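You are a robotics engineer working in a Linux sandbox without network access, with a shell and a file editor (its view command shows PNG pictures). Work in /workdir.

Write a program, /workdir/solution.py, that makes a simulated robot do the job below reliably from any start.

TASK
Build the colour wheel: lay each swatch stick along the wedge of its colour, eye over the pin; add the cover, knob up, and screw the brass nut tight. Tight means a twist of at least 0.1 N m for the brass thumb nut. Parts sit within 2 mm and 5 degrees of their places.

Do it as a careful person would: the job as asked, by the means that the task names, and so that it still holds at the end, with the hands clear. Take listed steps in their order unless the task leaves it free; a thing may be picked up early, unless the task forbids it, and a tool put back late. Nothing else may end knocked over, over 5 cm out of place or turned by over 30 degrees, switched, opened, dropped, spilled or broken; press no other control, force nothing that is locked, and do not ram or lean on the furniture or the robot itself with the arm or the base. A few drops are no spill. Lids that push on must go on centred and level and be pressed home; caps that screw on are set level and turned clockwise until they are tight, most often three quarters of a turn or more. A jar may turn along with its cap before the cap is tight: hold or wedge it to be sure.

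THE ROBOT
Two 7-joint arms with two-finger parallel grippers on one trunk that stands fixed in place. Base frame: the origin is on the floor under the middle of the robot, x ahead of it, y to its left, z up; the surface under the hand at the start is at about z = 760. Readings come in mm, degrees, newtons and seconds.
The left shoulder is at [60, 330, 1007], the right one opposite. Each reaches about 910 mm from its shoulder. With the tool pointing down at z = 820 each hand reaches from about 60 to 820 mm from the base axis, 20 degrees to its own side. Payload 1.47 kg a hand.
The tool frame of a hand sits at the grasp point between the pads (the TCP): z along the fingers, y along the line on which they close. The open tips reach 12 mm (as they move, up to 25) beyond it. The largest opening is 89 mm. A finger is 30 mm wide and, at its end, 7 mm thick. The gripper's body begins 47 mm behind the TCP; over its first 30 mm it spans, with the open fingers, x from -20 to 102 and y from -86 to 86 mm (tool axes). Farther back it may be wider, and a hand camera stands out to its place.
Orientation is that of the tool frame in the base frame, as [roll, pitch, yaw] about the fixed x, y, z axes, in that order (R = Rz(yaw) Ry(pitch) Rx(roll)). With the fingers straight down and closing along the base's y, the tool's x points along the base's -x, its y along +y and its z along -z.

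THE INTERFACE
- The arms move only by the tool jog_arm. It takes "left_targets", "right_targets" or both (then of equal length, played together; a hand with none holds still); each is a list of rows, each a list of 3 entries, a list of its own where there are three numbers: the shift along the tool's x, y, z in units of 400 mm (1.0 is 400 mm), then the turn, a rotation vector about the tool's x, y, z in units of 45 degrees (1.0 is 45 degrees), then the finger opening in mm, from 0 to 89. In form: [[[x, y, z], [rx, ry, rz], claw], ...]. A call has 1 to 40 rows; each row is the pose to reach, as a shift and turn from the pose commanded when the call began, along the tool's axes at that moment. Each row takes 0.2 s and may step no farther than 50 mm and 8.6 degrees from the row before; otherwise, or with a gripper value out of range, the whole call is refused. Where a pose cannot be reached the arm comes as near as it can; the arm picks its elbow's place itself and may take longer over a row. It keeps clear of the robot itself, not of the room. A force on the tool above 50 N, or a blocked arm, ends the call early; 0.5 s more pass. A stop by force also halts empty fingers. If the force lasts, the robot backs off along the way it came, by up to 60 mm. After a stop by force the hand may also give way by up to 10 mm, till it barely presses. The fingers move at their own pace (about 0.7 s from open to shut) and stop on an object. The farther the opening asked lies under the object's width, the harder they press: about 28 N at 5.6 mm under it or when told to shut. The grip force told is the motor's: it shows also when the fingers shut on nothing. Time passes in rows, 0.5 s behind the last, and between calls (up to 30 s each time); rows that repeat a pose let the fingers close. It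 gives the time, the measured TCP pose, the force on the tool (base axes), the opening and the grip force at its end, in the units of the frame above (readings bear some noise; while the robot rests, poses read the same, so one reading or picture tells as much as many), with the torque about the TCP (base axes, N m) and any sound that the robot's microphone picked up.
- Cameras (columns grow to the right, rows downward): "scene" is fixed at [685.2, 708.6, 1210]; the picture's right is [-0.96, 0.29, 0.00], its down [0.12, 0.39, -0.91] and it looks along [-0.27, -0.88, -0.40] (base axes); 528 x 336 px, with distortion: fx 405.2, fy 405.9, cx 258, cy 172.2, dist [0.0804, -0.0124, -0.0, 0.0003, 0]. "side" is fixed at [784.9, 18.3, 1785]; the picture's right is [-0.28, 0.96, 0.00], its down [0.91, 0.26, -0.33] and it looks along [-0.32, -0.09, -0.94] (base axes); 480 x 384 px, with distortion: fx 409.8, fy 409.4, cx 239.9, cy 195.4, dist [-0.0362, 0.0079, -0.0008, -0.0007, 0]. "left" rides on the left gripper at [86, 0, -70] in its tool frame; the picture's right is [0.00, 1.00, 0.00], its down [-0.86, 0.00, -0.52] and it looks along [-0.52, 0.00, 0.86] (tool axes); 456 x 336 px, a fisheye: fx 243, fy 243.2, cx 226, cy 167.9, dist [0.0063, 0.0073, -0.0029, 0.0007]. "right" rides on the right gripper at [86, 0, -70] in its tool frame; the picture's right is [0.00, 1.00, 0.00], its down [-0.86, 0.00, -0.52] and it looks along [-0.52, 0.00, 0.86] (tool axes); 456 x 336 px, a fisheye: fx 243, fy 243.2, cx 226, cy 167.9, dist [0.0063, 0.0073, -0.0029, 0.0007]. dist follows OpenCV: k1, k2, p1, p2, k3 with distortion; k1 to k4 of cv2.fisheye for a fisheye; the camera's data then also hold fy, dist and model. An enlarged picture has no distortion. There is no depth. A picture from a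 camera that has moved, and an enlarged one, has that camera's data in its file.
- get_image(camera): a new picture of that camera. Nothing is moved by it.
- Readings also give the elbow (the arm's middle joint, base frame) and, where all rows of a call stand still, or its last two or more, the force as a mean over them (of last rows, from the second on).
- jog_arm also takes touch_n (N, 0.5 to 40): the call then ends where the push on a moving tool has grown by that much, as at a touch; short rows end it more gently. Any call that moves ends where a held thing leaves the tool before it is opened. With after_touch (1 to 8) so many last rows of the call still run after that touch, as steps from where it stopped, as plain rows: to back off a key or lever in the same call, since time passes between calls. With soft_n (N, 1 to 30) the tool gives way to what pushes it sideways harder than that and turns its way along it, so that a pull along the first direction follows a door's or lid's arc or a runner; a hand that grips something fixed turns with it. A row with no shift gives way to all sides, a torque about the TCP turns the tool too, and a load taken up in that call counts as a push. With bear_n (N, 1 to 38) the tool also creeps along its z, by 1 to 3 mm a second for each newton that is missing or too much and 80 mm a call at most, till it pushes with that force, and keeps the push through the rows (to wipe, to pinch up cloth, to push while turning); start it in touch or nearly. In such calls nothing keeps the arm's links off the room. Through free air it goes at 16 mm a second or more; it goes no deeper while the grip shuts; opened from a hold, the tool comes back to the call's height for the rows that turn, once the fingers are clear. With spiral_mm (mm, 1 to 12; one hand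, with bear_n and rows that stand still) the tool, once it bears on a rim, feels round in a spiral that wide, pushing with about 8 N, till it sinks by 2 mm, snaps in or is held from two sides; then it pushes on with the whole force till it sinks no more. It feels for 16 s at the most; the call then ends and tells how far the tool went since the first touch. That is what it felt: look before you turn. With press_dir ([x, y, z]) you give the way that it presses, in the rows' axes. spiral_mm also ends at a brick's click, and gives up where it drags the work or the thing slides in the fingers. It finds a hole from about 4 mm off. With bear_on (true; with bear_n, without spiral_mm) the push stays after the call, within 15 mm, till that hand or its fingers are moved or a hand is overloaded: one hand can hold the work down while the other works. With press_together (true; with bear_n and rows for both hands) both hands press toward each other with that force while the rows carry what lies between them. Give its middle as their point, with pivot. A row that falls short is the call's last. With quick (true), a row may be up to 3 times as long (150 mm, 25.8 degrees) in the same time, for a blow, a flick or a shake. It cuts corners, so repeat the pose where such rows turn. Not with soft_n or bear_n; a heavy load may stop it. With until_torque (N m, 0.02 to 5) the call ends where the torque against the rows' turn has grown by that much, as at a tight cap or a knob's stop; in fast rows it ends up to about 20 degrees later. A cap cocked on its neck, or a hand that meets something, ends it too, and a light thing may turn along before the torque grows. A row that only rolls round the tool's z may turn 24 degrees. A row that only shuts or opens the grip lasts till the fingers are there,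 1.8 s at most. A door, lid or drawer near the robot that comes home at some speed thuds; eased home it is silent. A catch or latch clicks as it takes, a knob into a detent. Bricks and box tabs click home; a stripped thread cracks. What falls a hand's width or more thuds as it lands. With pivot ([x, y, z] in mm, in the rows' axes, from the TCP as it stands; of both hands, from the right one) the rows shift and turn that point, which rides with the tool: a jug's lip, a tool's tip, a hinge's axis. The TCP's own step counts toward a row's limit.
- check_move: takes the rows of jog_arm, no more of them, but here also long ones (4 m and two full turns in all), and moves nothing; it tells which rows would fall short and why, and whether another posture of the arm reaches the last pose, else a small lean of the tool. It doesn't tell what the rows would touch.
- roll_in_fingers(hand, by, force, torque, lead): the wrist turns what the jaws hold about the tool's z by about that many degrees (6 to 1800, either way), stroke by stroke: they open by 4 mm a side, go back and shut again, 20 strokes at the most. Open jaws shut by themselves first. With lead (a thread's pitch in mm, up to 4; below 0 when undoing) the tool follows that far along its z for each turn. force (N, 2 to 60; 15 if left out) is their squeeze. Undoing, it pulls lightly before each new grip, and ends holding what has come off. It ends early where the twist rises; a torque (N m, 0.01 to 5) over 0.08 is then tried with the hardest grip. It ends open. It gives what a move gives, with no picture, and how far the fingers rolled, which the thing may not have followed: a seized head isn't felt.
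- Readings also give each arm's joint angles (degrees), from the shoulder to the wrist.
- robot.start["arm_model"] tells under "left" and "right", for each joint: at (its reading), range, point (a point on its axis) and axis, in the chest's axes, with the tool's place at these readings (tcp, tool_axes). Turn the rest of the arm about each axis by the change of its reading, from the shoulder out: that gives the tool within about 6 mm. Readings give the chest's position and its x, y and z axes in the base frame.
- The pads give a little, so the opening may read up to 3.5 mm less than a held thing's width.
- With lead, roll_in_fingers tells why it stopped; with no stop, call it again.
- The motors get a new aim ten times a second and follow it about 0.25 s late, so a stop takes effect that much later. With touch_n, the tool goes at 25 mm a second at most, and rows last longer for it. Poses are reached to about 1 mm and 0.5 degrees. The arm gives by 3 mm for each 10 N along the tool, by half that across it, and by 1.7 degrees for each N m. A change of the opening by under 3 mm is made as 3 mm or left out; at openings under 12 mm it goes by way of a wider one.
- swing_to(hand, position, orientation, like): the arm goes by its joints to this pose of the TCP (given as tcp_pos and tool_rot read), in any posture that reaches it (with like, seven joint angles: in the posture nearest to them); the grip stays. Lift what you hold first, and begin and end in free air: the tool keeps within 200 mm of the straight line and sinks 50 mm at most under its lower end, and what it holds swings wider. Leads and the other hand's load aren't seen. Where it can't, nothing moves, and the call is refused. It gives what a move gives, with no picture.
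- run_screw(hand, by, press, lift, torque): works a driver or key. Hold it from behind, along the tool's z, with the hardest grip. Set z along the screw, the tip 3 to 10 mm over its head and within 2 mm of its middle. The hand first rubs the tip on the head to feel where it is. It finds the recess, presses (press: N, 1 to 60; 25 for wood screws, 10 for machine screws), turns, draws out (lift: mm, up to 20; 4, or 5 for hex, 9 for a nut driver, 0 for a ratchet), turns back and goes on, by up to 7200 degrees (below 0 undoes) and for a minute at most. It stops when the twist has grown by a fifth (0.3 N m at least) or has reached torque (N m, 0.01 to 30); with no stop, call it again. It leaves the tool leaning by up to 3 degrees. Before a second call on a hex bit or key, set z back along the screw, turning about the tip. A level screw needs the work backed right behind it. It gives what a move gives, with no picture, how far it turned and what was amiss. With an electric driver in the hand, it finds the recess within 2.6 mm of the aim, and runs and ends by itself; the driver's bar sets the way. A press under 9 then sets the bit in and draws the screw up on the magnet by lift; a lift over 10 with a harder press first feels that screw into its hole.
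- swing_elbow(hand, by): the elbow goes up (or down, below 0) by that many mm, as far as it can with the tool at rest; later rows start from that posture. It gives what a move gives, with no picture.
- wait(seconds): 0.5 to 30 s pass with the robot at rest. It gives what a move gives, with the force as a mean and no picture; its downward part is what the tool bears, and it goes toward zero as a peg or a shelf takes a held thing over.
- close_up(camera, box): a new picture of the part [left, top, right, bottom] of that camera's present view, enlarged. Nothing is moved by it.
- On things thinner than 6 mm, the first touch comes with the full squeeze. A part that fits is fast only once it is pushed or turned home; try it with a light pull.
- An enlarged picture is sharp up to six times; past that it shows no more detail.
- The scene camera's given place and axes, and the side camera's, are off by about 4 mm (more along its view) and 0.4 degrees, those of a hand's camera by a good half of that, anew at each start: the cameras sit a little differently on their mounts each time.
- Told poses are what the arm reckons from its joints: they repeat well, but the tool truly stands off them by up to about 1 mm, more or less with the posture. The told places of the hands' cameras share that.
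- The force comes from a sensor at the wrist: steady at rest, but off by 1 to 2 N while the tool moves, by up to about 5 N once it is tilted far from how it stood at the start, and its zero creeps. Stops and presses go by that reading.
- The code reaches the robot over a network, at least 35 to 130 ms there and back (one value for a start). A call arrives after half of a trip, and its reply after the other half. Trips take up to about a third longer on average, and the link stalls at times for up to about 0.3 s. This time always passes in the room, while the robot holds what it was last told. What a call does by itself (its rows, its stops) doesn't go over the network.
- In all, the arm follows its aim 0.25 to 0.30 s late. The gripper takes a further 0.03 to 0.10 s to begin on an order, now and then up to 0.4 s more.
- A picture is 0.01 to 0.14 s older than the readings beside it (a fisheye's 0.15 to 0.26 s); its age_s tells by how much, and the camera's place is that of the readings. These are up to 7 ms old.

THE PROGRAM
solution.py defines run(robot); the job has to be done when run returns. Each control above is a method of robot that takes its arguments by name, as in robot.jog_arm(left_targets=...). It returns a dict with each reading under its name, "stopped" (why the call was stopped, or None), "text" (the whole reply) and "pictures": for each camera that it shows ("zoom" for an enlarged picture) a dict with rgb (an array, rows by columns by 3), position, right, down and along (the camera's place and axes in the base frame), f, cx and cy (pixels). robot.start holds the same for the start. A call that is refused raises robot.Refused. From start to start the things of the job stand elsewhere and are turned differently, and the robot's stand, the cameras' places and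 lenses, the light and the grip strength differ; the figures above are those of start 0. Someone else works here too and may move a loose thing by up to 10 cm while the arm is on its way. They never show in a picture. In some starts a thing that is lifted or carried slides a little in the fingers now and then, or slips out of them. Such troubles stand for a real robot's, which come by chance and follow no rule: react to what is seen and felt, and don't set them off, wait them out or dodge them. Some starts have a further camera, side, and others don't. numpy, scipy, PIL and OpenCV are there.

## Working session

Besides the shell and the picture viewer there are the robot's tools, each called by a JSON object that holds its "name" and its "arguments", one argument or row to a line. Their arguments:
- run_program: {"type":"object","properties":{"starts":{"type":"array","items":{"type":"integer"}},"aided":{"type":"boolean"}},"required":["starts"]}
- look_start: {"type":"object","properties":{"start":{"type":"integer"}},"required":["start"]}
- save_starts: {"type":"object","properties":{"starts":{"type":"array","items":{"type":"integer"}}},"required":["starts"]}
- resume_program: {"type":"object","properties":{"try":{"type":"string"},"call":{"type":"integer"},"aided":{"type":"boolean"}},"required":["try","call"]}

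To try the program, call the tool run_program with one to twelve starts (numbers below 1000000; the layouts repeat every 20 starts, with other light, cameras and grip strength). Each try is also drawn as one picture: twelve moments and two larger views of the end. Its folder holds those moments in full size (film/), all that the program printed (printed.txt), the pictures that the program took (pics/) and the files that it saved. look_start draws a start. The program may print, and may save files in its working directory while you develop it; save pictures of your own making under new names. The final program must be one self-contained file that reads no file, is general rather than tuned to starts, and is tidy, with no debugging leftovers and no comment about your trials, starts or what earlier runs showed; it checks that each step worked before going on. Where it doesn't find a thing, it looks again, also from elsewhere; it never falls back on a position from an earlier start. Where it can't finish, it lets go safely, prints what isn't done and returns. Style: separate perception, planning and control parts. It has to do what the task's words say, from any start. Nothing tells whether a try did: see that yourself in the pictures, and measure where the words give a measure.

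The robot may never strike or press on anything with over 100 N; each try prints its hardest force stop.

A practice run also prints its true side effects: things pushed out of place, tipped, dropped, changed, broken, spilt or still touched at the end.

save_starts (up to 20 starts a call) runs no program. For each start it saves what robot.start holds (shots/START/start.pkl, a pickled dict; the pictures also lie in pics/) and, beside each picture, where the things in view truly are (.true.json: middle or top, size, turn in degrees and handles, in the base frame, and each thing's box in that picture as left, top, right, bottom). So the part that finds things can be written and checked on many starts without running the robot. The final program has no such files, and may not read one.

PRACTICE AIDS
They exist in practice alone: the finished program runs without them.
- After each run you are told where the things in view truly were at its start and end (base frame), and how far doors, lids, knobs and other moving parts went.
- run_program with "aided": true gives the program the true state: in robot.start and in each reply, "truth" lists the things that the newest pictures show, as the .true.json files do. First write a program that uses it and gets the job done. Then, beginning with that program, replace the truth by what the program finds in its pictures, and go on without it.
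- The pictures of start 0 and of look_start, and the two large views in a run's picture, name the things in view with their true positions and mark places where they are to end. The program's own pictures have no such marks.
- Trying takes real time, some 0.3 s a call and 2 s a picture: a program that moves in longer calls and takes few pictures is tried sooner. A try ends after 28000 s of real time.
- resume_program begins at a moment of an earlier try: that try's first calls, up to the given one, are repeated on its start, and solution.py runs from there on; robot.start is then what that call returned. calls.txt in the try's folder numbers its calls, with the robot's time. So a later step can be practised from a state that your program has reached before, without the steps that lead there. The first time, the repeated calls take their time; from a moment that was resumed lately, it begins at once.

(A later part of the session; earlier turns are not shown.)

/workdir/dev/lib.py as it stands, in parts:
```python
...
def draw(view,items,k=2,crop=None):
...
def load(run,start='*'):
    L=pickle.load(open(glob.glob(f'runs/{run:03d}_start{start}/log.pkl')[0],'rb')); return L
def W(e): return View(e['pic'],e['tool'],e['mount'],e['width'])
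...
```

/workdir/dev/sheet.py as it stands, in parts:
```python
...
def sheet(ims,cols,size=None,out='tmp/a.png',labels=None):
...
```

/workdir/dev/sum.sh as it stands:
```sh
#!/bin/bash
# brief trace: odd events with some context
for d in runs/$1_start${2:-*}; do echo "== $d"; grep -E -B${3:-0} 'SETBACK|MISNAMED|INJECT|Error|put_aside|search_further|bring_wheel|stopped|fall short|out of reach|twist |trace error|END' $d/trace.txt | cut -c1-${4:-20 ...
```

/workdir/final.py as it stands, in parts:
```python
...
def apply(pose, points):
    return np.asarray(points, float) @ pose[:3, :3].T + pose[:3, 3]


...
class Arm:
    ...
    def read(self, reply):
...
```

{"name": "run_program", "arguments": {
  "starts": [20,22,23,26,27,29,31,32],
  "aided": true
}}

```text
start 20: the program ran to its end; ended at 782 s after 368 calls; force stops 0; side effects: none; picture: runs/020_start20/film.png
truly, at the start (base frame, mm): colour wheel base middle [537.0, -112.0, 787.0], turned 164.0 degrees; red swatch stick middle [544.0, -444.0, 778.0], turned 172.0 degrees; orange swatch stick middle [600.0, 146.0, 778.0], turned 174.0 degrees; yellow swatch stick middle [560.0, -325.0, 778.0], turned 172.0 degrees; green swatch stick middle [593.0, 67.0, 778.0], turned 174.0 degrees; teal swatch stick middle [532.0, -523.0, 778.0], turned 172.0 degrees; blue swatch stick middle [608.0, 226.0, 778.0], turned 174.0 degrees; purple swatch stick middle [549.0, -404.0, 778.0], turned 172.0 degrees; pink swatch stick middle [589.0, 27.0, 778.0], turned 174.0 degrees; white swatch stick middle [604.0, 186.0, 778.0], turned 174.0 degrees; grey swatch stick middle [538.0, -484.0, 778.0], turned 172.0 degrees; black swatch stick middle [596.0, 107.0, 778.0], turned 174.0 degrees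; brown swatch stick middle [555.0, -365.0, 778.0], turned 172.0 degrees; round hub cover middle [703.0, -22.0, 775.0], turned -38.0 degrees; brass thumb nut middle [632.0, -272.0, 767.0], turned 170.0 degrees; left colour wheel parts board middle [628.0, 124.0, 768.0], turned -96.0 degrees
truly, at the end (base frame, mm): colour wheel base middle [538.0, -111.0, 787.0], turned 164.0 degrees; red swatch stick middle [521.0, -166.0, 782.0], turned -106.0 degrees; orange swatch stick middle [496.0, -151.0, 782.0], turned -136.0 degrees; yellow swatch stick middle [483.0, -125.0, 782.0], turned -166.0 degrees; green swatch stick middle [483.0, -95.0, 782.0], turned 164.0 degrees; teal swatch stick middle [498.0, -70.0, 782.0], turned 134.0 degrees; blue swatch stick middle [524.0, -56.0, 782.0], turned 104.0 degrees; purple swatch stick middle [554.0, -56.0, 782.0], turned 74.0 degrees; pink swatch stick middle [579.0, -72.0, 782.0], turned 44.0 degrees; white swatch stick middle [593.0, -98.0, 782.0], turned 14.0 degrees; grey swatch stick middle [592.0, -127.0, 782.0], turned -16.0 degrees; black swatch stick middle [577.0, -153.0, 782.0], turned -46.0 degrees; brown swatch stick middle [551.0, -167.0, 782.0], turned -76.0 degrees; round hub cover middle [538.0, -112.0, 793.0], turned -24.0 degrees; brass thumb nut middle [538.0, -111.0, 809.0], turned 130.0 degrees; right colour wheel parts board middle [575.0, -428.0, 768.0], turned -98.0 degrees
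truly, parts that move: sanding bit turns from 0 (shut) to 360 (open) degrees: -0 at the start, -0 to -0 on the way, -0 at the end
Setback: the right arm was stopped: stopped in row 7 (right hand): the held thing left the tool; the commanded pose is now the measured one.

start 22: the program ran to its end; ended at 774 s after 338 calls; force stops 0; side effects: none; picture: runs/020_start22/film.png
truly, at the start (base frame, mm): colour wheel base middle [625.0, -205.0, 787.0], turned 129.0 degrees; red swatch stick middle [538.0, -466.0, 778.0], turned -178.0 degrees; orange swatch stick middle [540.0, 75.0, 778.0], turned -177.0 degrees; yellow swatch stick middle [533.0, -346.0, 778.0], turned -178.0 degrees; green swatch stick middle [545.0, -5.0, 778.0], turned -177.0 degrees; teal swatch stick middle [541.0, -546.0, 778.0], turned -178.0 degrees; blue swatch stick middle [536.0, 155.0, 778.0], turned -177.0 degrees; purple swatch stick middle [536.0, -426.0, 778.0], turned -178.0 degrees; pink swatch stick middle [547.0, -45.0, 778.0], turned -177.0 degrees; white swatch stick middle [538.0, 115.0, 778.0], turned -177.0 degrees; grey swatch stick middle [539.0, -506.0, 778.0], turned -178.0 degrees; black swatch stick middle [543.0, 35.0, 778.0], turned -177.0 degrees; brown swatch stick middle [534.0, -386.0, 778.0], turned -178.0 degrees; round hub cover middle [655.0, 151.0, 777.0], turned -142.0 degrees; brass thumb nut middle [638.0, -459.0, 774.0], turned -100.0 degrees; left colour wheel parts board middle [571.0, 56.0, 768.0], turned -87.0 degrees
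truly, at the end (base frame, mm): colour wheel base middle [626.0, -207.0, 787.0], turned 138.0 degrees; red swatch stick middle [588.0, -249.0, 782.0], turned -132.0 degrees; orange swatch stick middle [572.0, -224.0, 782.0], turned -162.0 degrees; yellow swatch stick middle [570.0, -195.0, 782.0], turned 168.0 degrees; green swatch stick middle [584.0, -169.0, 782.0], turned 138.0 degrees; teal swatch stick middle [608.0, -152.0, 782.0], turned 109.0 degrees; blue swatch stick middle [638.0, -151.0, 782.0], turned 78.0 degrees; purple swatch stick middle [664.0, -164.0, 782.0], turned 48.0 degrees; pink swatch stick middle [681.0, -189.0, 782.0], turned 18.0 degrees; white swatch stick middle [682.0, -218.0, 782.0], turned -12.0 degrees; grey swatch stick middle [669.0, -245.0, 782.0], turned -42.0 degrees; black swatch stick middle [644.0, -261.0, 782.0], turned -72.0 degrees; brown swatch stick middle [614.0, -262.0, 782.0], turned -102.0 degrees; round hub cover middle [626.0, -207.0, 793.0], turned 169.0 degrees; brass thumb nut middle [626.0, -207.0, 809.0], turned -136.0 degrees; right colour wheel parts board middle [566.0, -445.0, 768.0], turned -88.0 degrees
truly, parts that move: electric nail file switch turns from -12 (shut) to 12 (open) degrees: -12 at the start, -12 to -12 on the way, -12 at the end; sanding bit turns from 0 (shut) to 360 (open) degrees: -0 at the start, -0 to -0 on the way, -0 at the end
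Setback: the right arm was stopped: stopped in row 7 (right hand): the held thing left the tool; the commanded pose is now the measured one.

start 23: the program ran to its end; ended at 722 s after 339 calls; force stops 0; side effects: none; picture: runs/020_start23/film.png
truly, at the start (base frame, mm): colour wheel base middle [706.0, -100.0, 787.0], turned -42.0 degrees; red swatch stick middle [684.0, -389.0, 778.0], turned 177.0 degrees; orange swatch stick middle [668.0, 214.0, 778.0], turned -170.0 degrees; yellow swatch stick middle [689.0, -269.0, 778.0], turned 177.0 degrees; green swatch stick middle [682.0, 135.0, 778.0], turned -170.0 degrees; teal swatch stick middle [680.0, -469.0, 778.0], turned 177.0 degrees; blue swatch stick middle [654.0, 293.0, 778.0], turned -170.0 degrees; purple swatch stick middle [685.0, -349.0, 778.0], turned 177.0 degrees; pink swatch stick middle [689.0, 96.0, 778.0], turned -170.0 degrees; white swatch stick middle [661.0, 254.0, 778.0], turned -170.0 degrees; grey swatch stick middle [682.0, -429.0, 778.0], turned 177.0 degrees; black swatch stick middle [675.0, 175.0, 778.0], turned -170.0 degrees; brown swatch stick middle [687.0, -309.0, 778.0], turned 177.0 degrees; round hub cover middle [763.0, 261.0, 777.0], turned -26.0 degrees; brass thumb nut middle [753.0, -496.0, 774.0], turned -22.0 degrees
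truly, at the end (base frame, mm): colour wheel base middle [708.0, -101.0, 787.0], turned -44.0 degrees; red swatch stick middle [748.0, -60.0, 782.0], turned 46.0 degrees; orange swatch stick middle [764.0, -85.0, 782.0], turned 16.0 degrees; yellow swatch stick middle [763.0, -115.0, 782.0], turned -14.0 degrees; green swatch stick middle [749.0, -141.0, 782.0], turned -44.0 degrees; teal swatch stick middle [724.0, -156.0, 782.0], turned -74.0 degrees; blue swatch stick middle [694.0, -156.0, 782.0], turned -104.0 degrees; purple swatch stick middle [668.0, -142.0, 782.0], turned -134.0 degrees; pink swatch stick middle [653.0, -117.0, 782.0], turned -164.0 degrees; white swatch stick middle [653.0, -87.0, 782.0], turned 166.0 degrees; grey swatch stick middle [667.0, -61.0, 782.0], turned 136.0 degrees; black swatch stick middle [693.0, -46.0, 782.0], turned 106.0 degrees; brown swatch stick middle [722.0, -45.0, 782.0], turned 76.0 degrees; round hub cover middle [708.0, -101.0, 793.0], turned -54.0 degrees; brass thumb nut middle [708.0, -101.0, 809.0], turned -52.0 degrees; right colour wheel parts board middle [714.0, -370.0, 768.0], turned -93.0 degrees
truly, parts that move: sanding bit turns from 0 (shut) to 360 (open) degrees: -0 at the start, -0 to -0 on the way, -0 at the end

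start 26: the program ran to its end; ended at 727 s after 343 calls; force stops 0; side effects: none; picture: runs/020_start26/film.png
truly, at the start (base frame, mm): colour wheel base middle [669.0, -221.0, 787.0], turned 123.0 degrees; red swatch stick middle [600.0, -507.0, 778.0], turned -175.0 degrees; orange swatch stick middle [636.0, 86.0, 778.0], turned 176.0 degrees; yellow swatch stick middle [590.0, -387.0, 778.0], turned -175.0 degrees; green swatch stick middle [630.0, 7.0, 778.0], turned 176.0 degrees; teal swatch stick middle [608.0, -586.0, 778.0], turned -175.0 degrees; blue swatch stick middle [641.0, 166.0, 778.0], turned 176.0 degrees; purple swatch stick middle [597.0, -467.0, 778.0], turned -175.0 degrees; pink swatch stick middle [627.0, -33.0, 778.0], turned 176.0 degrees; white swatch stick middle [638.0, 126.0, 778.0], turned 176.0 degrees; grey swatch stick middle [604.0, -547.0, 778.0], turned -175.0 degrees; black swatch stick middle [633.0, 47.0, 778.0], turned 176.0 degrees; brown swatch stick middle [593.0, -427.0, 778.0], turned -175.0 degrees; round hub cover middle [738.0, -75.0, 776.0], turned 105.0 degrees; brass thumb nut middle [696.0, -502.0, 774.0], turned 145.0 degrees; left colour wheel parts board middle [663.0, 64.0, 768.0], turned -94.0 degrees
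truly, at the end (base frame, mm): colour wheel base middle [670.0, -222.0, 787.0], turned 123.0 degrees; red swatch stick middle [622.0, -253.0, 782.0], turned -147.0 degrees; orange swatch stick middle [613.0, -225.0, 782.0], turned -177.0 degrees; yellow swatch stick middle [619.0, -196.0, 782.0], turned 153.0 degrees; green swatch stick middle [639.0, -174.0, 782.0], turned 123.0 degrees; teal swatch stick middle [668.0, -165.0, 782.0], turned 93.0 degrees; blue swatch stick middle [697.0, -171.0, 782.0], turned 63.0 degrees; purple swatch stick middle [718.0, -192.0, 782.0], turned 33.0 degrees; pink swatch stick middle [727.0, -220.0, 782.0], turned 3.0 degrees; white swatch stick middle [721.0, -249.0, 782.0], turned -27.0 degrees; grey swatch stick middle [701.0, -270.0, 782.0], turned -57.0 degrees; black swatch stick middle [673.0, -279.0, 782.0], turned -87.0 degrees; brown swatch stick middle [644.0, -274.0, 782.0], turned -117.0 degrees; round hub cover middle [671.0, -222.0, 793.0], turned 89.0 degrees; brass thumb nut middle [670.0, -222.0, 809.0], turned 107.0 degrees; right colour wheel parts board middle [628.0, -484.0, 768.0], turned -85.0 degrees
truly, parts that move: electric nail file switch turns from -12 (shut) to 12 (open) degrees: -12 at the start, -12 to -12 on the way, -12 at the end
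Setback: the cover is not where it was.

start 27: the program ran to its end; ended at 686 s after 311 calls; force stops 0; side effects: none; picture: runs/020_start27/film.png
truly, at the start (base frame, mm): colour wheel base middle [580.0, -66.0, 787.0], turned -69.0 degrees; red swatch stick middle [572.0, -347.0, 778.0], turned -174.0 degrees; orange swatch stick middle [571.0, 229.0, 778.0], turned -172.0 degrees; yellow swatch stick middle [559.0, -228.0, 778.0], turned -174.0 degrees; green swatch stick middle [582.0, 149.0, 778.0], turned -172.0 degrees; teal swatch stick middle [581.0, -427.0, 778.0], turned -174.0 degrees; blue swatch stick middle [560.0, 308.0, 778.0], turned -172.0 degrees; purple swatch stick middle [568.0, -308.0, 778.0], turned -174.0 degrees; pink swatch stick middle [587.0, 110.0, 778.0], turned -172.0 degrees; white swatch stick middle [566.0, 268.0, 778.0], turned -172.0 degrees; grey swatch stick middle [576.0, -387.0, 778.0], turned -174.0 degrees; black swatch stick middle [576.0, 189.0, 778.0], turned -172.0 degrees; brown swatch stick middle [563.0, -268.0, 778.0], turned -174.0 degrees; round hub cover middle [688.0, 129.0, 777.0], turned 146.0 degrees; brass thumb nut middle [664.0, -212.0, 774.0], turned -134.0 degrees; left colour wheel parts board middle [603.0, 213.0, 768.0], turned -82.0 degrees
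truly, at the end (base frame, mm): colour wheel base middle [580.0, -68.0, 787.0], turned -71.0 degrees; red swatch stick middle [634.0, -50.0, 782.0], turned 19.0 degrees; orange swatch stick middle [637.0, -79.0, 782.0], turned -11.0 degrees; yellow swatch stick middle [623.0, -105.0, 782.0], turned -41.0 degrees; green swatch stick middle [598.0, -122.0, 782.0], turned -71.0 degrees; teal swatch stick middle [569.0, -123.0, 782.0], turned -101.0 degrees; blue swatch stick middle [542.0, -111.0, 782.0], turned -132.0 degrees; purple swatch stick middle [526.0, -85.0, 782.0], turned -161.0 degrees; pink swatch stick middle [524.0, -56.0, 782.0], turned 169.0 degrees; white swatch stick middle [537.0, -30.0, 782.0], turned 139.0 degrees; grey swatch stick middle [562.0, -14.0, 782.0], turned 109.0 degrees; black swatch stick middle [592.0, -12.0, 782.0], turned 78.0 degrees; brown swatch stick middle [618.0, -25.0, 782.0], turned 49.0 degrees; round hub cover middle [580.0, -68.0, 793.0], turned 127.0 degrees; brass thumb nut middle [580.0, -68.0, 809.0], turned 179.0 degrees; right colour wheel parts board middle [599.0, -324.0, 768.0], turned -84.0 degrees

start 29: the program ran to its end; ended at 719 s after 331 calls; force stops 0; side effects: none; picture: runs/020_start29/film.png
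truly, at the start (base frame, mm): colour wheel base middle [706.0, -121.0, 787.0], turned 117.0 degrees; red swatch stick middle [632.0, -415.0, 778.0], turned 180.0 degrees; orange swatch stick middle [658.0, 178.0, 778.0], turned -167.0 degrees; yellow swatch stick middle [632.0, -295.0, 778.0], turned 180.0 degrees; green swatch stick middle [677.0, 100.0, 778.0], turned -167.0 degrees; teal swatch stick middle [632.0, -495.0, 778.0], turned 180.0 degrees; blue swatch stick middle [640.0, 255.0, 778.0], turned -167.0 degrees; purple swatch stick middle [632.0, -375.0, 778.0], turned 180.0 degrees; pink swatch stick middle [686.0, 61.0, 778.0], turned -167.0 degrees; white swatch stick middle [649.0, 217.0, 778.0], turned -167.0 degrees; grey swatch stick middle [632.0, -455.0, 778.0], turned 180.0 degrees; black swatch stick middle [667.0, 139.0, 778.0], turned -167.0 degrees; brown swatch stick middle [632.0, -335.0, 778.0], turned 180.0 degrees; round hub cover middle [791.0, 47.0, 775.0], turned -68.0 degrees; brass thumb nut middle [756.0, -405.0, 771.0], turned -36.0 degrees; left colour wheel parts board middle [691.0, 165.0, 768.0], turned -77.0 degrees
truly, at the end (base frame, mm): colour wheel base middle [708.0, -122.0, 787.0], turned 114.0 degrees; red swatch stick middle [656.0, -145.0, 782.0], turned -156.0 degrees; orange swatch stick middle [652.0, -116.0, 782.0], turned 174.0 degrees; yellow swatch stick middle [662.0, -88.0, 782.0], turned 143.0 degrees; green swatch stick middle [686.0, -70.0, 782.0], turned 113.0 degrees; teal swatch stick middle [715.0, -65.0, 782.0], turned 84.0 degrees; blue swatch stick middle [742.0, -76.0, 782.0], turned 53.0 degrees; purple swatch stick middle [761.0, -99.0, 782.0], turned 23.0 degrees; pink swatch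 stick middle [765.0, -128.0, 782.0], turned -6.0 degrees; white swatch stick middle [754.0, -156.0, 782.0], turned -36.0 degrees; grey swatch stick middle [731.0, -174.0, 782.0], turned -66.0 degrees; black swatch stick middle [701.0, -179.0, 782.0], turned -96.0 degrees; brown swatch stick middle [674.0, -168.0, 782.0], turned -127.0 degrees; round hub cover middle [708.0, -122.0, 793.0], turned -82.0 degrees; brass thumb nut middle [708.0, -122.0, 809.0], turned -75.0 degrees; right colour wheel parts board middle [661.0, -395.0, 768.0], turned -90.0 degrees
truly, parts that move: sanding bit turns from 0 (shut) to 360 (open) degrees: -0 at the start, -0 to -0 on the way, -0 at the end

start 31: the program ran to its end; ended at 703 s after 337 calls; force stops 0; side effects: none; picture: runs/020_start31/film.png
truly, at the start (base frame, mm): colour wheel base middle [537.0, -161.0, 787.0], turned 140.0 degrees; red swatch stick middle [596.0, -437.0, 778.0], turned -178.0 degrees; orange swatch stick middle [556.0, 138.0, 778.0], turned -167.0 degrees; yellow swatch stick middle [593.0, -317.0, 778.0], turned -178.0 degrees; green swatch stick middle [574.0, 60.0, 778.0], turned -167.0 degrees; teal swatch stick middle [598.0, -517.0, 778.0], turned -178.0 degrees; blue swatch stick middle [538.0, 216.0, 778.0], turned -167.0 degrees; purple swatch stick middle [595.0, -397.0, 778.0], turned -178.0 degrees; pink swatch stick middle [583.0, 21.0, 778.0], turned -167.0 degrees; white swatch stick middle [547.0, 177.0, 778.0], turned -167.0 degrees; grey swatch stick middle [597.0, -477.0, 778.0], turned -178.0 degrees; black swatch stick middle [565.0, 99.0, 778.0], turned -167.0 degrees; brown swatch stick middle [594.0, -357.0, 778.0], turned -178.0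 degrees; round hub cover middle [631.0, 227.0, 777.0], turned 170.0 degrees; brass thumb nut middle [502.0, -342.0, 767.0], turned -115.0 degrees; left colour wheel parts board middle [589.0, 125.0, 768.0], turned -77.0 degrees
truly, at the end (base frame, mm): colour wheel base middle [538.0, -164.0, 787.0], turned 138.0 degrees; red swatch stick middle [499.0, -206.0, 782.0], turned -132.0 degrees; orange swatch stick middle [483.0, -181.0, 782.0], turned -162.0 degrees; yellow swatch stick middle [483.0, -152.0, 782.0], turned 168.0 degrees; green swatch stick middle [496.0, -125.0, 782.0], turned 138.0 degrees; teal swatch stick middle [521.0, -109.0, 782.0], turned 108.0 degrees; blue swatch stick middle [551.0, -108.0, 782.0], turned 78.0 degrees; purple swatch stick middle [577.0, -122.0, 782.0], turned 48.0 degrees; pink swatch stick middle [592.0, -147.0, 782.0], turned 18.0 degrees; white swatch stick middle [594.0, -176.0, 782.0], turned -12.0 degrees; grey swatch stick middle [580.0, -202.0, 782.0], turned -42.0 degrees; black swatch stick middle [555.0, -218.0, 782.0], turned -72.0 degrees; brown swatch stick middle [526.0, -219.0, 782.0], turned -102.0 degrees; round hub cover middle [538.0, -163.0, 793.0], turned 136.0 degrees; brass thumb nut middle [538.0, -164.0, 809.0], turned -150.0 degrees; right colour wheel parts board middle [625.0, -416.0, 768.0], turned -88.0 degrees
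truly, parts that move: electric nail file switch turns from -12 (shut) to 12 (open) degrees: -12 at the start, -12 to -12 on the way, -12 at the end; sanding bit turns from 0 (shut) to 360 (open) degrees: -0 at the start, -0 to -0 on the way, -0 at the end

start 32: the program ran to its end; ended at 665 s after 295 calls; force stops 0; side effects: none; picture: runs/020_start32/film.png
truly, at the start (base frame, mm): colour wheel base middle [623.0, -147.0, 787.0], turned 102.0 degrees; red swatch stick middle [625.0, -471.0, 778.0], turned -173.0 degrees; orange swatch stick middle [626.0, 136.0, 778.0], turned 172.0 degrees; yellow swatch stick middle [611.0, -352.0, 778.0], turned -173.0 degrees; green swatch stick middle [614.0, 57.0, 778.0], turned 172.0 degrees; teal swatch stick middle [635.0, -551.0, 778.0], turned -173.0 degrees; blue swatch stick middle [637.0, 215.0, 778.0], turned 172.0 degrees; purple swatch stick middle [620.0, -431.0, 778.0], turned -173.0 degrees; pink swatch stick middle [608.0, 17.0, 778.0], turned 172.0 degrees; white swatch stick middle [632.0, 175.0, 778.0], turned 172.0 degrees; grey swatch stick middle [630.0, -511.0, 778.0], turned -173.0 degrees; black swatch stick middle [620.0, 96.0, 778.0], turned 172.0 degrees; brown swatch stick middle [616.0, -392.0, 778.0], turned -173.0 degrees; round hub cover middle [755.0, 88.0, 774.0], turned 4.0 degrees; brass thumb nut middle [703.0, -488.0, 774.0], turned 73.0 degrees; left colour wheel parts board middle [652.0, 112.0, 768.0], turned -98.0 degrees
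truly, at the end (base frame, mm): colour wheel base middle [625.0, -149.0, 787.0], turned 95.0 degrees; red swatch stick middle [568.0, -154.0, 782.0], turned -175.0 degrees; orange swatch stick middle [573.0, -125.0, 782.0], turned 156.0 degrees; yellow swatch stick middle [592.0, -103.0, 782.0], turned 125.0 degrees; green swatch stick middle [620.0, -92.0, 782.0], turned 96.0 degrees; teal swatch stick middle [649.0, -97.0, 782.0], turned 65.0 degrees; blue swatch stick middle [672.0, -116.0, 782.0], turned 35.0 degrees; purple swatch stick middle [682.0, -144.0, 782.0], turned 5.0 degrees; pink swatch stick middle [677.0, -173.0, 782.0], turned -25.0 degrees; white swatch stick middle [658.0, -195.0, 782.0], turned -54.0 degrees; grey swatch stick middle [630.0, -206.0, 782.0], turned -85.0 degrees; black swatch stick middle [601.0, -201.0, 782.0], turned -115.0 degrees; brown swatch stick middle [579.0, -182.0, 782.0], turned -145.0 degrees; round hub cover middle [625.0, -150.0, 793.0], turned -18.0 degrees; brass thumb nut middle [625.0, -149.0, 809.0], turned 47.0 degrees; right colour wheel parts board middle [652.0, -448.0, 768.0], turned -83.0 degrees
truly, parts that move: electric nail file switch turns from -12 (shut) to 12 (open) degrees: -12 at the start, -12 to -12 on the way, -12 at the end; sanding bit turns from 0 (shut) to 360 (open) degrees: -0 at the start, -0 to -0 on the way, -0 at the end
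```

```bash
cd /workdir && dev/sum.sh 020 '*' 0 170 12; for s in 20 22; do grep -B4 -A14 SETBACK runs/020_start$s/trace.txt | cut -c1-190 | grep -v 'wheel sup'; done
```

```text
== runs/020_start20
   #198 jog_arm stopped in row 7 (right hand): the held thing left the tool; the commanded pose is now the measured one
   SETBACK the right arm was stopped: stopped in row 7 (right hand): the held thing left the tool; the commanded pose is now the measured one ['lay_stick', 'carry', 'trav
--
     twist 0.03 F [-0.8  0.3 -0.4] ([537.0, -111.0, 812.0], 166.0, 0) ([537.0, -111.0, 787.0], 164.0, 0)
--
     twist 0.12 F [ 0.   0.5 -0.1] ([538.0, -111.0, 809.0], 135.0, 0) ([538.0, -111.0, 787.0], 164.0, 0)
--
     twist 0.16 F [-0.5  0.4 -0.3] ([538.0, -111.0, 809.0], 130.0, 0) ([538.0, -111.0, 787.0], 164.0, 0)
--
END real 742.53 cpu 127.51
== runs/020_start22
   #192 jog_arm stopped in row 7 (right hand): the held thing left the tool; the commanded pose is now the measured one
   SETBACK the right arm was stopped: stopped in row 7 (right hand): the held thing left the tool; the commanded pose is now the measured one ['lay_stick', 'carry', 'trav
--
     twist 0.02 F [ 0.6 -0.2  0.6] ([626.0, -206.0, 812.0], -123.0, 0) ([626.0, -206.0, 787.0], 138.0, 0)
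--
   #324 roll_in_fingers fingers rolled: 1032.0 | strokes: 8 | stopped: the twist at the wrist rose to the torque asked for
--
     twist 0.17 F [ 0.3 -0.6  0.3] ([626.0, -207.0, 809.0], -136.0, 0) ([626.0, -207.0, 787.0], 138.0, 0)
--
END real 717.46 cpu 133.24
== runs/020_start23
     twist 0.02 F [ 0.1  0.2 -0.1] ([708.0, -101.0, 812.0], -12.0, 0) ([708.0, -101.0, 787.0], -44.0, 0)
--
     twist 0.15 F [0.2 0.2 0.1] ([708.0, -101.0, 809.0], -45.0, 0) ([708.0, -101.0, 787.0], -44.0, 0)
--
     twist 0.22 F [0.2 0.2 0.3] ([708.0, -101.0, 809.0], -52.0, 0) ([708.0, -101.0, 787.0], -44.0, 0)
--
END real 660.92 cpu 78.14
== runs/020_start26
   SETBACK the cover is not where it was ['_run_code', 'add_cover', 'set_on_post', 'fetch_round']
--
     twist 0.02 F [-0.3  0.6 -0.2] ([670.0, -222.0, 812.0], 123.0, 0) ([670.0, -222.0, 787.0], 123.0, 0)
--
   #318 roll_in_fingers fingers rolled: 1042.0 | strokes: 8 | stopped: the twist at the wrist rose to the torque asked for
--
     twist 0.15 F [-0.2  0.6 -0.1] ([670.0, -222.0, 809.0], 107.0, 0) ([670.0, -222.0, 787.0], 123.0, 0)
--
END real 676.36 cpu 90.73
== runs/020_start27
     twist 0.02 F [-0.2  0.3  0.4] ([580.0, -68.0, 812.0], -171.0, 0) ([580.0, -68.0, 787.0], -71.0, 0)
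--
   #294 roll_in_fingers fingers rolled: 1032.0 | strokes: 8 | stopped: the twist at the wrist rose to the torque asked for
--
     twist 0.18 F [-0.2  0.6  1. ] ([580.0, -68.0, 809.0], 179.0, 0) ([580.0, -68.0, 787.0], -71.0, 0)
--
END real 630.26 cpu 76.55
== runs/020_start29
     twist 0.02 F [-0.2  0.2  0.1] ([708.0, -121.0, 812.0], -55.0, 0) ([708.0, -121.0, 787.0], 114.0, 0)
--
     twist 0.16 F [-0.2  0.3  0.2] ([708.0, -122.0, 809.0], -75.0, 0) ([708.0, -122.0, 787.0], 114.0, 0)
--
END real 666.32 cpu 78.76
== runs/020_start31
     twist 0.02 F [ 0.4 -0.3 -0.1] ([538.0, -163.0, 812.0], -121.0, 0) ([538.0, -163.0, 787.0], 138.0, 0)
--
     twist 0.11 F [-0.1 -0.7 -0.4] ([538.0, -164.0, 809.0], -145.0, 0) ([538.0, -164.0, 787.0], 138.0, 0)
--
     twist 0.21 F [ 0.1 -0.8  0.2] ([538.0, -164.0, 809.0], -150.0, 0) ([538.0, -164.0, 787.0], 138.0, 0)
--
END real 655.92 cpu 79.62
== runs/020_start32
     twist 0.0 F [ 0.2 -0.2 -0.1] ([625.0, -149.0, 812.0], 60.0, 0) ([625.0, -149.0, 787.0], 95.0, 0)
--
   #282 roll_in_fingers fingers rolled: 1031.0 | strokes: 8 | stopped: the twist at the wrist rose to the torque asked for
--
     twist 0.16 F [ 0.  -0.2  0. ] ([625.0, -149.0, 809.0], 47.0, 0) ([625.0, -149.0, 787.0], 95.0, 0)
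--
END real 597.67 cpu 74.04
#194 take stick right lean 15/15 facing -1.0 open 28 tip [55.6  0.  -1.7]
     lower left 0.15 F [-0.2  0.3  0. ]
     grip 14.9 F [-0.4  0.3 -0.2]
   #198 jog_arm stopped in row 7 (right hand): the held thing left the tool; the commanded pose is now the measured one
   SETBACK the right arm was stopped: stopped in row 7 (right hand): the held thing left the tool; the commanded pose is now the measured one ['lay_stick', 'carry', 'travel', 'go']
#198 let_go 
     grip 0.0 F [-0.5  0.4 -0.4]
     hand right [496.65 -22.22 873.61] [  7.7  14.   34.3 116.1 -28.5  49.1  81.8]
#201 take_stock 
#210 inspect_wheel 
   inspected: missing ['purple', 'black'] False False
     v74 stick sup 0.58 106 [ 512.91 -112.03  777.21] yaw -163.46 tilt 5.09
     v75 stick sup 0.84 106 [564.34  25.26 779.52] yaw 167.23 tilt 12.57
#217 measure_stick 
     v76+ stick sup 0.77 212 [566.14  25.97 777.23] yaw 167.37 tilt 12.44
#188 take stick right lean 15/15 facing -1.0 open 28 tip [55.6  0.  -1.7]
     lower left -0.09 F [ 0.5 -0.1  0. ]
     grip 14.8 F [ 0.6 -0.1  0. ]
   #192 jog_arm stopped in row 7 (right hand): the held thing left the tool; the commanded pose is now the measured one
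   SETBACK the right arm was stopped: stopped in row 7 (right hand): the held thing left the tool; the commanded pose is now the measured one ['lay_stick', 'carry', 'travel', 'go']
#192 let_go 
     grip 0.0 F [0.8 0.2 0.1]
     hand right [ 546.15 -357.43  874.73] [-23.6  -1.2  22.1 135.   -9.6  32.4  28.5]
#195 take_stock 
#204 inspect_wheel 
   inspected: missing ['teal', 'grey'] False False
     v73 stick sup 0.87 106 [ 584.99 -443.18  781.36] yaw 147.54 tilt 4.06
#211 measure_stick 
     v74+ stick sup 0.68 212 [ 585.86 -444.64  777.6 ] yaw 149.05 tilt 0.32
```

```bash
cd /workdir && for s in 7 10; do echo "== $s"; grep -E 'SETBACK|INJECT|put_aside|truth odd|take |lower left [0-9]{1,2}\.|lay_stick' runs/019_start$s/trace.txt | awk '/lay_stick/{l=$0; next} /take stick .* lean 15\/15/{next} /lower left 0\./{next} {print}' | sed -e "s/\['.*//" -e "s/'cover'.*//" -e "s/'nut'.*//" | cut -c1-230 | head -48; done
```

```text
== 7
   truth odd {'base': ([580.0, -66.0, 787.0], -69.0, 0), 
   INJECT drop stick 6 10 [ 509.43 -122.06  836.97]
   truth odd {'base': ([580.0, -66.0, 787.0], -69.0, 0), 'purple': ([573.0, -172.0, 762.0], 175.0, 180), 
#98 take stick right lean 22/22 facing -0.9 open 28 tip [55.6 -0.  -1.2]
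   INJECT drop stick 1 12 [538.71 209.61 839.3 ]
   truth odd {'base': ([580.0, -66.0, 787.0], -69.0, 0), 'purple': ([573.0, -172.0, 762.0], 175.0, 180), 
#141 take stick left lean -0/1 facing -1.0 open 28 tip [61.   0.  -4.4]
     lower left 2.76 F [-0.4  0.5  1. ]
   INJECT drop stick 17 17 [ 527.49 -137.69  833.21]
   truth odd {'base': ([580.0, -66.0, 787.0], -69.0, 0), 'teal': ([569.0, -134.0, 781.0], -100.0, 31), 'blue': ([565.0, -169.0, 767.0], 21.0, 156), 'purple': ([573.0, -173.0, 762.0], 175.0, 180), 
#188 put_aside stick 78 
#190 take stick left lean 38/6 facing 0.8 open 28 tip [ 0.3 -0.  -0.8]
     lower left 10.74 F [0.4 0.  0.1]
   truth odd {'base': ([580.0, -66.0, 787.0], -69.0, 0), 'teal': ([714.0, -143.0, 762.0], -80.0, 0), 'blue': ([564.0, -165.0, 766.0], 25.0, 172), 'purple': ([573.0, -173.0, 762.0], 175.0, 180), 
#235 put_aside stick 34 
#237 take stick right lean 12/6 facing 1.0 open 28 tip [-0.   0.  -0.8]
     lower left 7.75 F [ 0.3 -0.1  1.5]
   truth odd {'base': ([580.0, -66.0, 787.0], -69.0, 0), 'teal': ([714.0, -143.0, 762.0], -80.0, 0), 'blue': ([746.0, -250.0, 764.0], -92.0, 177), 'purple': ([572.0, -173.0, 762.0], 175.0, 180), 
#352 take stick right lean -1/-0 facing -1.0 open 28 tip [61.1 -0.  -4.3]
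     lower left 2.49 F [-0.1 -0.9  0.7]
#369 take stick right lean -4/-1 facing -1.0 open 28 tip [61.3 -0.  -4.1]
     lower left 2.19 F [-0.8 -0.7  3. ]
#386 take stick right lean -1/0 facing -1.0 open 28 tip [61.1  0.  -4.3]
     lower left 3.49 F [-0.5 -0.4  0.3]
   SETBACK the right arm was stopped: stopped in row 9 (right hand): the held thing left the tool; the commanded pose is now the measured one 
   truth odd {'base': ([580.0, -66.0, 787.0], -69.0, 0), 'teal': ([557.0, -149.0, 775.0], -91.0, 158), 'blue': ([544.0, -111.0, 782.0], -129.0, 180), 'purple': ([526.0, -87.0, 782.0], -158.0, 180), 
#424 put_aside stick 47 
#426 take stick right lean -15/6 facing -1.0 open 28 tip [ 0.4 -0.  -0.7]
   INJECT drop stick 1 8 [ 618.06 -122.88  834.71]
   truth odd {'base': ([580.0, -66.0, 787.0], -69.0, 0), 'teal': ([529.0, -155.0, 762.0], -26.0, 0), 'blue': ([522.0, -134.0, 775.0], -133.0, 160), 'purple': ([526.0, -87.0, 782.0], -158.0, 180), 
#472 put_aside stick 68 
#473 take stick right lean -14/6 facing -1.0 open 28 tip [ 0.4 -0.  -0.7]
   INJECT drop stick 5 9 [ 666.64 -116.76  834.51]
   truth odd {'base': ([602.0, -76.0, 787.0], -63.0, 0), 'green': ([640.0, -150.0, 776.0], -57.0, 158), 'teal': ([529.0, -155.0, 762.0], -26.0, 0), 'blue': ([536.0, -173.0, 766.0], -129.0, 180), 'purple': ([513.0, -88.0, 774.0], 1
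#594 put_aside stick 148 
#595 take stick right lean -16/6 facing -1.0 open 28 tip [ 0.4 -0.  -0.7]
   truth odd {'base': ([602.0, -76.0, 787.0], -63.0, 0), 'green': ([743.0, -221.0, 762.0], -93.0, 180), 'teal': ([529.0, -155.0, 762.0], -26.0, 0), 'blue': ([536.0, -173.0, 766.0], -129.0, 180), 'purple': ([513.0, -88.0, 774.0], 1
#723 put_aside stick 76 
#724 take stick right lean -13/6 facing -1.0 open 28 tip [ 0.4  0.  -0.8]
   SETBACK the stick is not in the fingers 
   truth odd {'base': ([602.0, -77.0, 787.0], -63.0, 0), 'green': ([743.0, -221.0, 762.0], -93.0, 180), 'teal': ([529.0, -155.0, 762.0], -26.0, 0), 'blue': ([536.0, -173.0, 766.0], -129.0, 180), 'purple': ([507.0, -89.0, 773.0], -
#776 put_aside stick 107 
#778 take stick right lean 0/18 facing -1.0 open 28 tip [-9.4  0.  -0.7]
   SETBACK the stick is not in the fingers 
   truth odd {'base': ([602.0, -77.0, 787.0], -63.0, 0), 'green': ([743.0, -221.0, 762.0], -93.0, 180), 'teal': ([529.0, -155.0, 762.0], -26.0, 0), 'blue': ([536.0, -173.0, 766.0], -129.0, 180), 'purple': ([506.0, -95.0, 773.0], -
#898 put_aside stick 94 
#900 take stick right lean -11/6 facing -1.0 open 28 tip [24.4  0.  -0.8]
     lower left 2.5 F [-0.7 -1.8  0.3]
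== 10
   truth odd {'base': ([713.0, -103.0, 787.0], -47.0, 0), 
   INJECT drop stick 6 8 [ 644.2  -148.72  837.02]
   truth odd {'base': ([714.0, -104.0, 787.0], 94.0, 0), 'brown': ([635.0, -161.0, 762.0], 94.0, 0), 
#144 put_aside stick 0 
   truth odd {'base': ([714.0, -104.0, 787.0], 94.0, 0), 'brown': ([635.0, -161.0, 762.0], 94.0, 0), 
#166 put_aside stick 2 
#167 take stick right lean 25/25 facing -0.9 open 20 tip [13.9  0.   3.9]
     lower left 2.03 F [-0.1  0.   0. ]
   truth odd {'base': ([714.0, -104.0, 787.0], 94.0, 0), 'brown': ([670.0, -579.0, 762.0], 158.0, 0), 
   INJECT drop stick 11 11 [666.77 -36.5  836.94]
   truth odd {'base': ([714.0, -104.0, 787.0], 94.0, 0), 'yellow': ([668.0, -24.0, 775.0], 112.0, 25), 'brown': ([670.0, -579.0, 762.0], 158.0, 0), 
#244 put_aside stick 55 
#245 take stick right lean -14/6 facing -1.0 open 28 tip [ 0.4  0.  -0.7]
   SETBACK the stick is not in the fingers 
   truth odd {'base': ([714.0, -104.0, 787.0], 94.0, 0), 'yellow': ([634.0, -53.0, 762.0], -171.0, 180), 'brown': ([670.0, -579.0, 762.0], 158.0, 0), 
#279 take stick right lean -0/0 facing -1.0 open 28 tip [61.  -0.  -4.4]
     lower left 2.69 F [ 0.2 -0.1  0.8]
   INJECT drop stick 10 11 [665.67 -31.14 834.72]
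   truth odd {'base': ([714.0, -104.0, 787.0], 94.0, 0), 'yellow': ([680.0, -30.0, 776.0], 135.0, 156), 'brown': ([670.0, -579.0, 762.0], 158.0, 0), 
#313 put_aside stick 36 
#314 take stick right lean -17/6 facing -1.0 open 28 tip [ 0.4 -0.  -0.7]
   SETBACK the stick is not in the fingers 
   truth odd {'base': ([714.0, -104.0, 787.0], 94.0, 0), 'yellow': ([683.0, -18.0, 774.0], 107.0, 161), 'brown': ([670.0, -579.0, 762.0], 158.0, 0), 
#343 put_aside stick 46 
#344 take stick right lean -13/6 facing -1.0 open 28 tip [ 0.4  0.  -0.7]
   SETBACK the stick is not in the fingers 
   truth odd {'base': ([713.0, -104.0, 787.0], 95.0, 0), 'yellow': ([684.0, -6.0, 772.0], 94.0, 164), 'brown': ([670.0, -579.0, 762.0], 158.0, 0), 
#373 put_aside stick 32 
#374 take stick right lean 22/6 facing 0.9 open 28 tip [24.1  0.  -0.8]
   SETBACK the stick is not in the fingers 
```

```bash
cd /workdir && cat dev/lib.py | head -60; grep -n -E 'nut' runs/019_start15/trace.txt | grep -v twist | grep -v 'truth odd' | cut -c1-150 | head -24; python - <<'E'
import pickle,json,glob
L=pickle.load(open('tmp/lay.pkl','rb'))
print(type(L))
for k in sorted(L):
    t=L[k]
    t={x['name']:x for x in t} if isinstance(t,list) else t
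    n=t['brass thumb nut']; c=t['round hub cover']
    print(k,n['centre'][2],n.get('tilt'),c['centre'][2],c.get('tilt'),end=' | ')
print()
print({n:v for n,v in t.items() if 'board' in n or 'nut' in n or 'base' in n or 'red' in n})
E
```

```text
import sys,glob,pickle
sys.path.insert(0,'dev')
exec(''.join(open(f).read() for f in sorted(glob.glob('src/[a-f]_*.py'))))
from sheet import *
np.set_printoptions(precision=2,suppress=True,linewidth=170)
def draw(view,items,k=2,crop=None):
    im=cv2.resize(np.clip(view.image,0,255).astype(np.uint8),None,fx=k,fy=k,interpolation=cv2.INTER_CUBIC)
    for model,pose,*c in items:
        e=model(apply(inverse(pose),view.eye)); w=apply(pose,e.points)
        for p,s in zip(view.project(w),view.shows(w)):
            q=((p+0.5)*k-0.5)*16
            if abs(q).max()<1e6: cv2.circle(im,(int(q[0]),int(q[1])),20,(c[0] if c else (0,255,0)) if s else (255,0,255),-1,cv2.LINE_AA,4)
    if crop is not None:
        c=(view.project(np.array(crop[0],float))*k).astype(int); h=int(crop[1]*view.scale(np.array(crop[0],float))*k)
        im=cv2.getRectSubPix(im,(2*h,2*h),(float(c[0]),float(c[1])))
    return im
def tr(T,name):
    t=T[name]; return t
def true_wheel(T):
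    t=T['colour wheel base']; return flat_pose((t['centre'][0],t['centre'][1],780),t['yaw']+90)
def true_stick(T,c):
    t=T[c+' swatch stick']; return flat_pose(t['centre'],t['yaw'])@shift(-33)
MM=pickle.load(open('tmp/mounts.pkl','rb'))
def V(s,e): return View(e['pic'],e['pose'],MM[s,e['side']],e['width'])
def load(run,start='*'):
    L=pickle.load(open(glob.glob(f'runs/{run:03d}_start{start}/log.pkl')[0],'rb')); return L
def W(e): return View(e['pic'],e['tool'],e['mount'],e['width'])
MODELS=dict(stick=stick_edges,cover=cover_edges,nut=nut_edges,wheel=wheel_edges)
def show(L,idx,cols=3,size=420,fits=True):
    ims=[draw(W(L[i]),[(MODELS[k],p) for k,p in L[i]['fits']] if fits else [],k=1) for i in idx]
    sheet(ims,cols,size,labels=[f'v{i} #{L[i]["call"]}' for i in idx])
578:#782 add_nut 
579:     v258 nut sup 0.87 108 [ 609.06 -302.82  768.38] yaw -30.24 tilt 32.32
580:     v258+ nut sup 0.8 216 [ 609.26 -302.48  766.91] yaw -30.21 tilt 31.77
581:#788 take nut right lean 30/-2 facing -0.9 open 38 tip [-5.1 -0.   5.7]
585:   INJECT drop nut 4 10 [ 561.77 -166.96  837.46]
586:   SETBACK dropped for practice ['add_nut', 'set_on_post', 'fetch_round', '_carry']
595:     v265 height nut None
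598:     v266 height nut None
602:#814 add_nut 
603:     v268 nut sup 0.57 96 [ 503.8  -199.49  759.47] yaw -118.53 tilt 6.6
605:     v268+ nut sup 0.65 192 [ 504.14 -200.71  757.48] yaw -150.3 tilt 0.51
607:#824 take nut right lean -0/-1 facing -0.9 open 38 tip [0.  0.  3.3]
621:     v275 height nut 22.99
622:#840 screw_nut 
624:     v276 height nut 22.99
630:     v277 height nut 23.18
636:     v278 height nut 23.52
642:     v279 height nut 23.47
648:     v280 height nut 23.54
654:     v281 height nut 22.86
660:     v282 height nut 23.22
666:     v283 height nut 23.23
671:   SETBACK the nut does not come tight ['_run_module_as_main', '_run_code', 'screw_nut']
679:     v288 height nut 23.97
<class 'dict'>
0 767.0 0 775.0 11 | 1 771.0 23 777.0 0 | 2 774.0 0 777.0 14 | 3 774.0 0 777.0 0 | 4 772.0 29 777.0 0 | 5 767.0 0 776.0 12 | 6 774.0 0 776.0 12 | 7 774.0 0 777.0 0 | 8 771.0 23 775.0 11 | 9 771.0 22 775.0 11 | 10 767.0 0 776.0 12 | 11 767.0 0 777.0 0 | 12 774.0 0 774.0 9 | 13 774.0 0 776.0 12 | 14 767.0 0 777.0 13 | 15 772.0 32 777.0 0 | 16 767.0 0 777.0 0 | 17 774.0 0 777.0 0 | 18 772.0 30 777.0 0 | 19 774.0 0 775.0 11 | 
{'colour wheel base': {'name': 'colour wheel base', 'centre': [728.0, -32.0, 787.0], 'size': [135.0, 135.0, 53.0], 'yaw': -149.0, 'tilt': 0, 'foot_top_z': [760.0, 813.0], 'box': [132, 215, 186, 256]}, 'red swatch stick': {'name': 'red swatch stick', 'centre': [642.0, -362.0, 778.0], 'size': [77.0, 15.0, 4.0], 'yaw': -176.0, 'tilt': 0, 'foot_top_z': [776.0, 780.0], 'box': [35, 192, 49, 216]}, 'brass thumb nut': {'name': 'brass thumb nut', 'centre': [708.0, -295.0, 774.0], 'size': [26.0, 26.0, 13.0], 'yaw': -131.0, 'tilt': 0, 'foot_top_z': [768.0, 781.0], 'box': [65, 219, 75, 229]}}
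```

```bash
cd /workdir && python - <<'E'
exec(open('dev/lib.py').read())
L=load(19,15)
def crop(i,p,r=22): 
    return draw(W(L[i]),[],k=2,crop=(p,r))
ims=[crop(258,(609,-302,775)),crop(259,(609,-302,775)),crop(268,(504,-200,768)),crop(269,(504,-200,768)),crop(270,(504,-200,768))]
w=[p for k,p in L[276]['fits'] if k=='wheel'][0]
ims+= [crop(276,apply(w,(0,0,33)))]
L2=load(20,27)
idx=[i for i,e in enumerate(L2) if any(k=='nut' for k,p in e['fits'])]
print(idx,len(L2))
e=L2[idx[0]];p=[p for k,p in e['fits'] if k=='nut'][0]
ims.append(draw(W(e),[],k=2,crop=(apply(p,(0,0,8)),22)))
e=L2[-1];w=[p for k,p in e['fits'] if k=='wheel'][0]
ims.append(draw(W(e),[],k=2,crop=(apply(w,(0,0,33)),22)))
sheet(ims,4,300,labels=['up','up','inv','inv','inv hover','inv post','up','up post'])
E
grep -l board shots/*/pics/*.true.json | head -1 | xargs python -c "
import json,sys
for t in json.load(open(sys.argv[1])) if isinstance(json.load(open(sys.argv[1])),list) else json.load(open(sys.argv[1]))['things']:
    if 'swatch' not in t['name']: print(t['name'],t.get('centre'),t.get('size'),t.get('yaw'))
"
```

```text
[85, 86, 88, 89] 94
colour wheel base [538.0, -111.0, 787.0] [135.0, 135.0, 53.0] 164.0
round hub cover [703.0, -22.0, 775.0] [64.0, 64.0, 19.0] -38.0
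brass thumb nut [632.0, -272.0, 767.0] [26.0, 26.0, 13.0] 170.0
right colour wheel parts board [575.0, -428.0, 768.0] [250.0, 170.0, 16.0] -98.0
```

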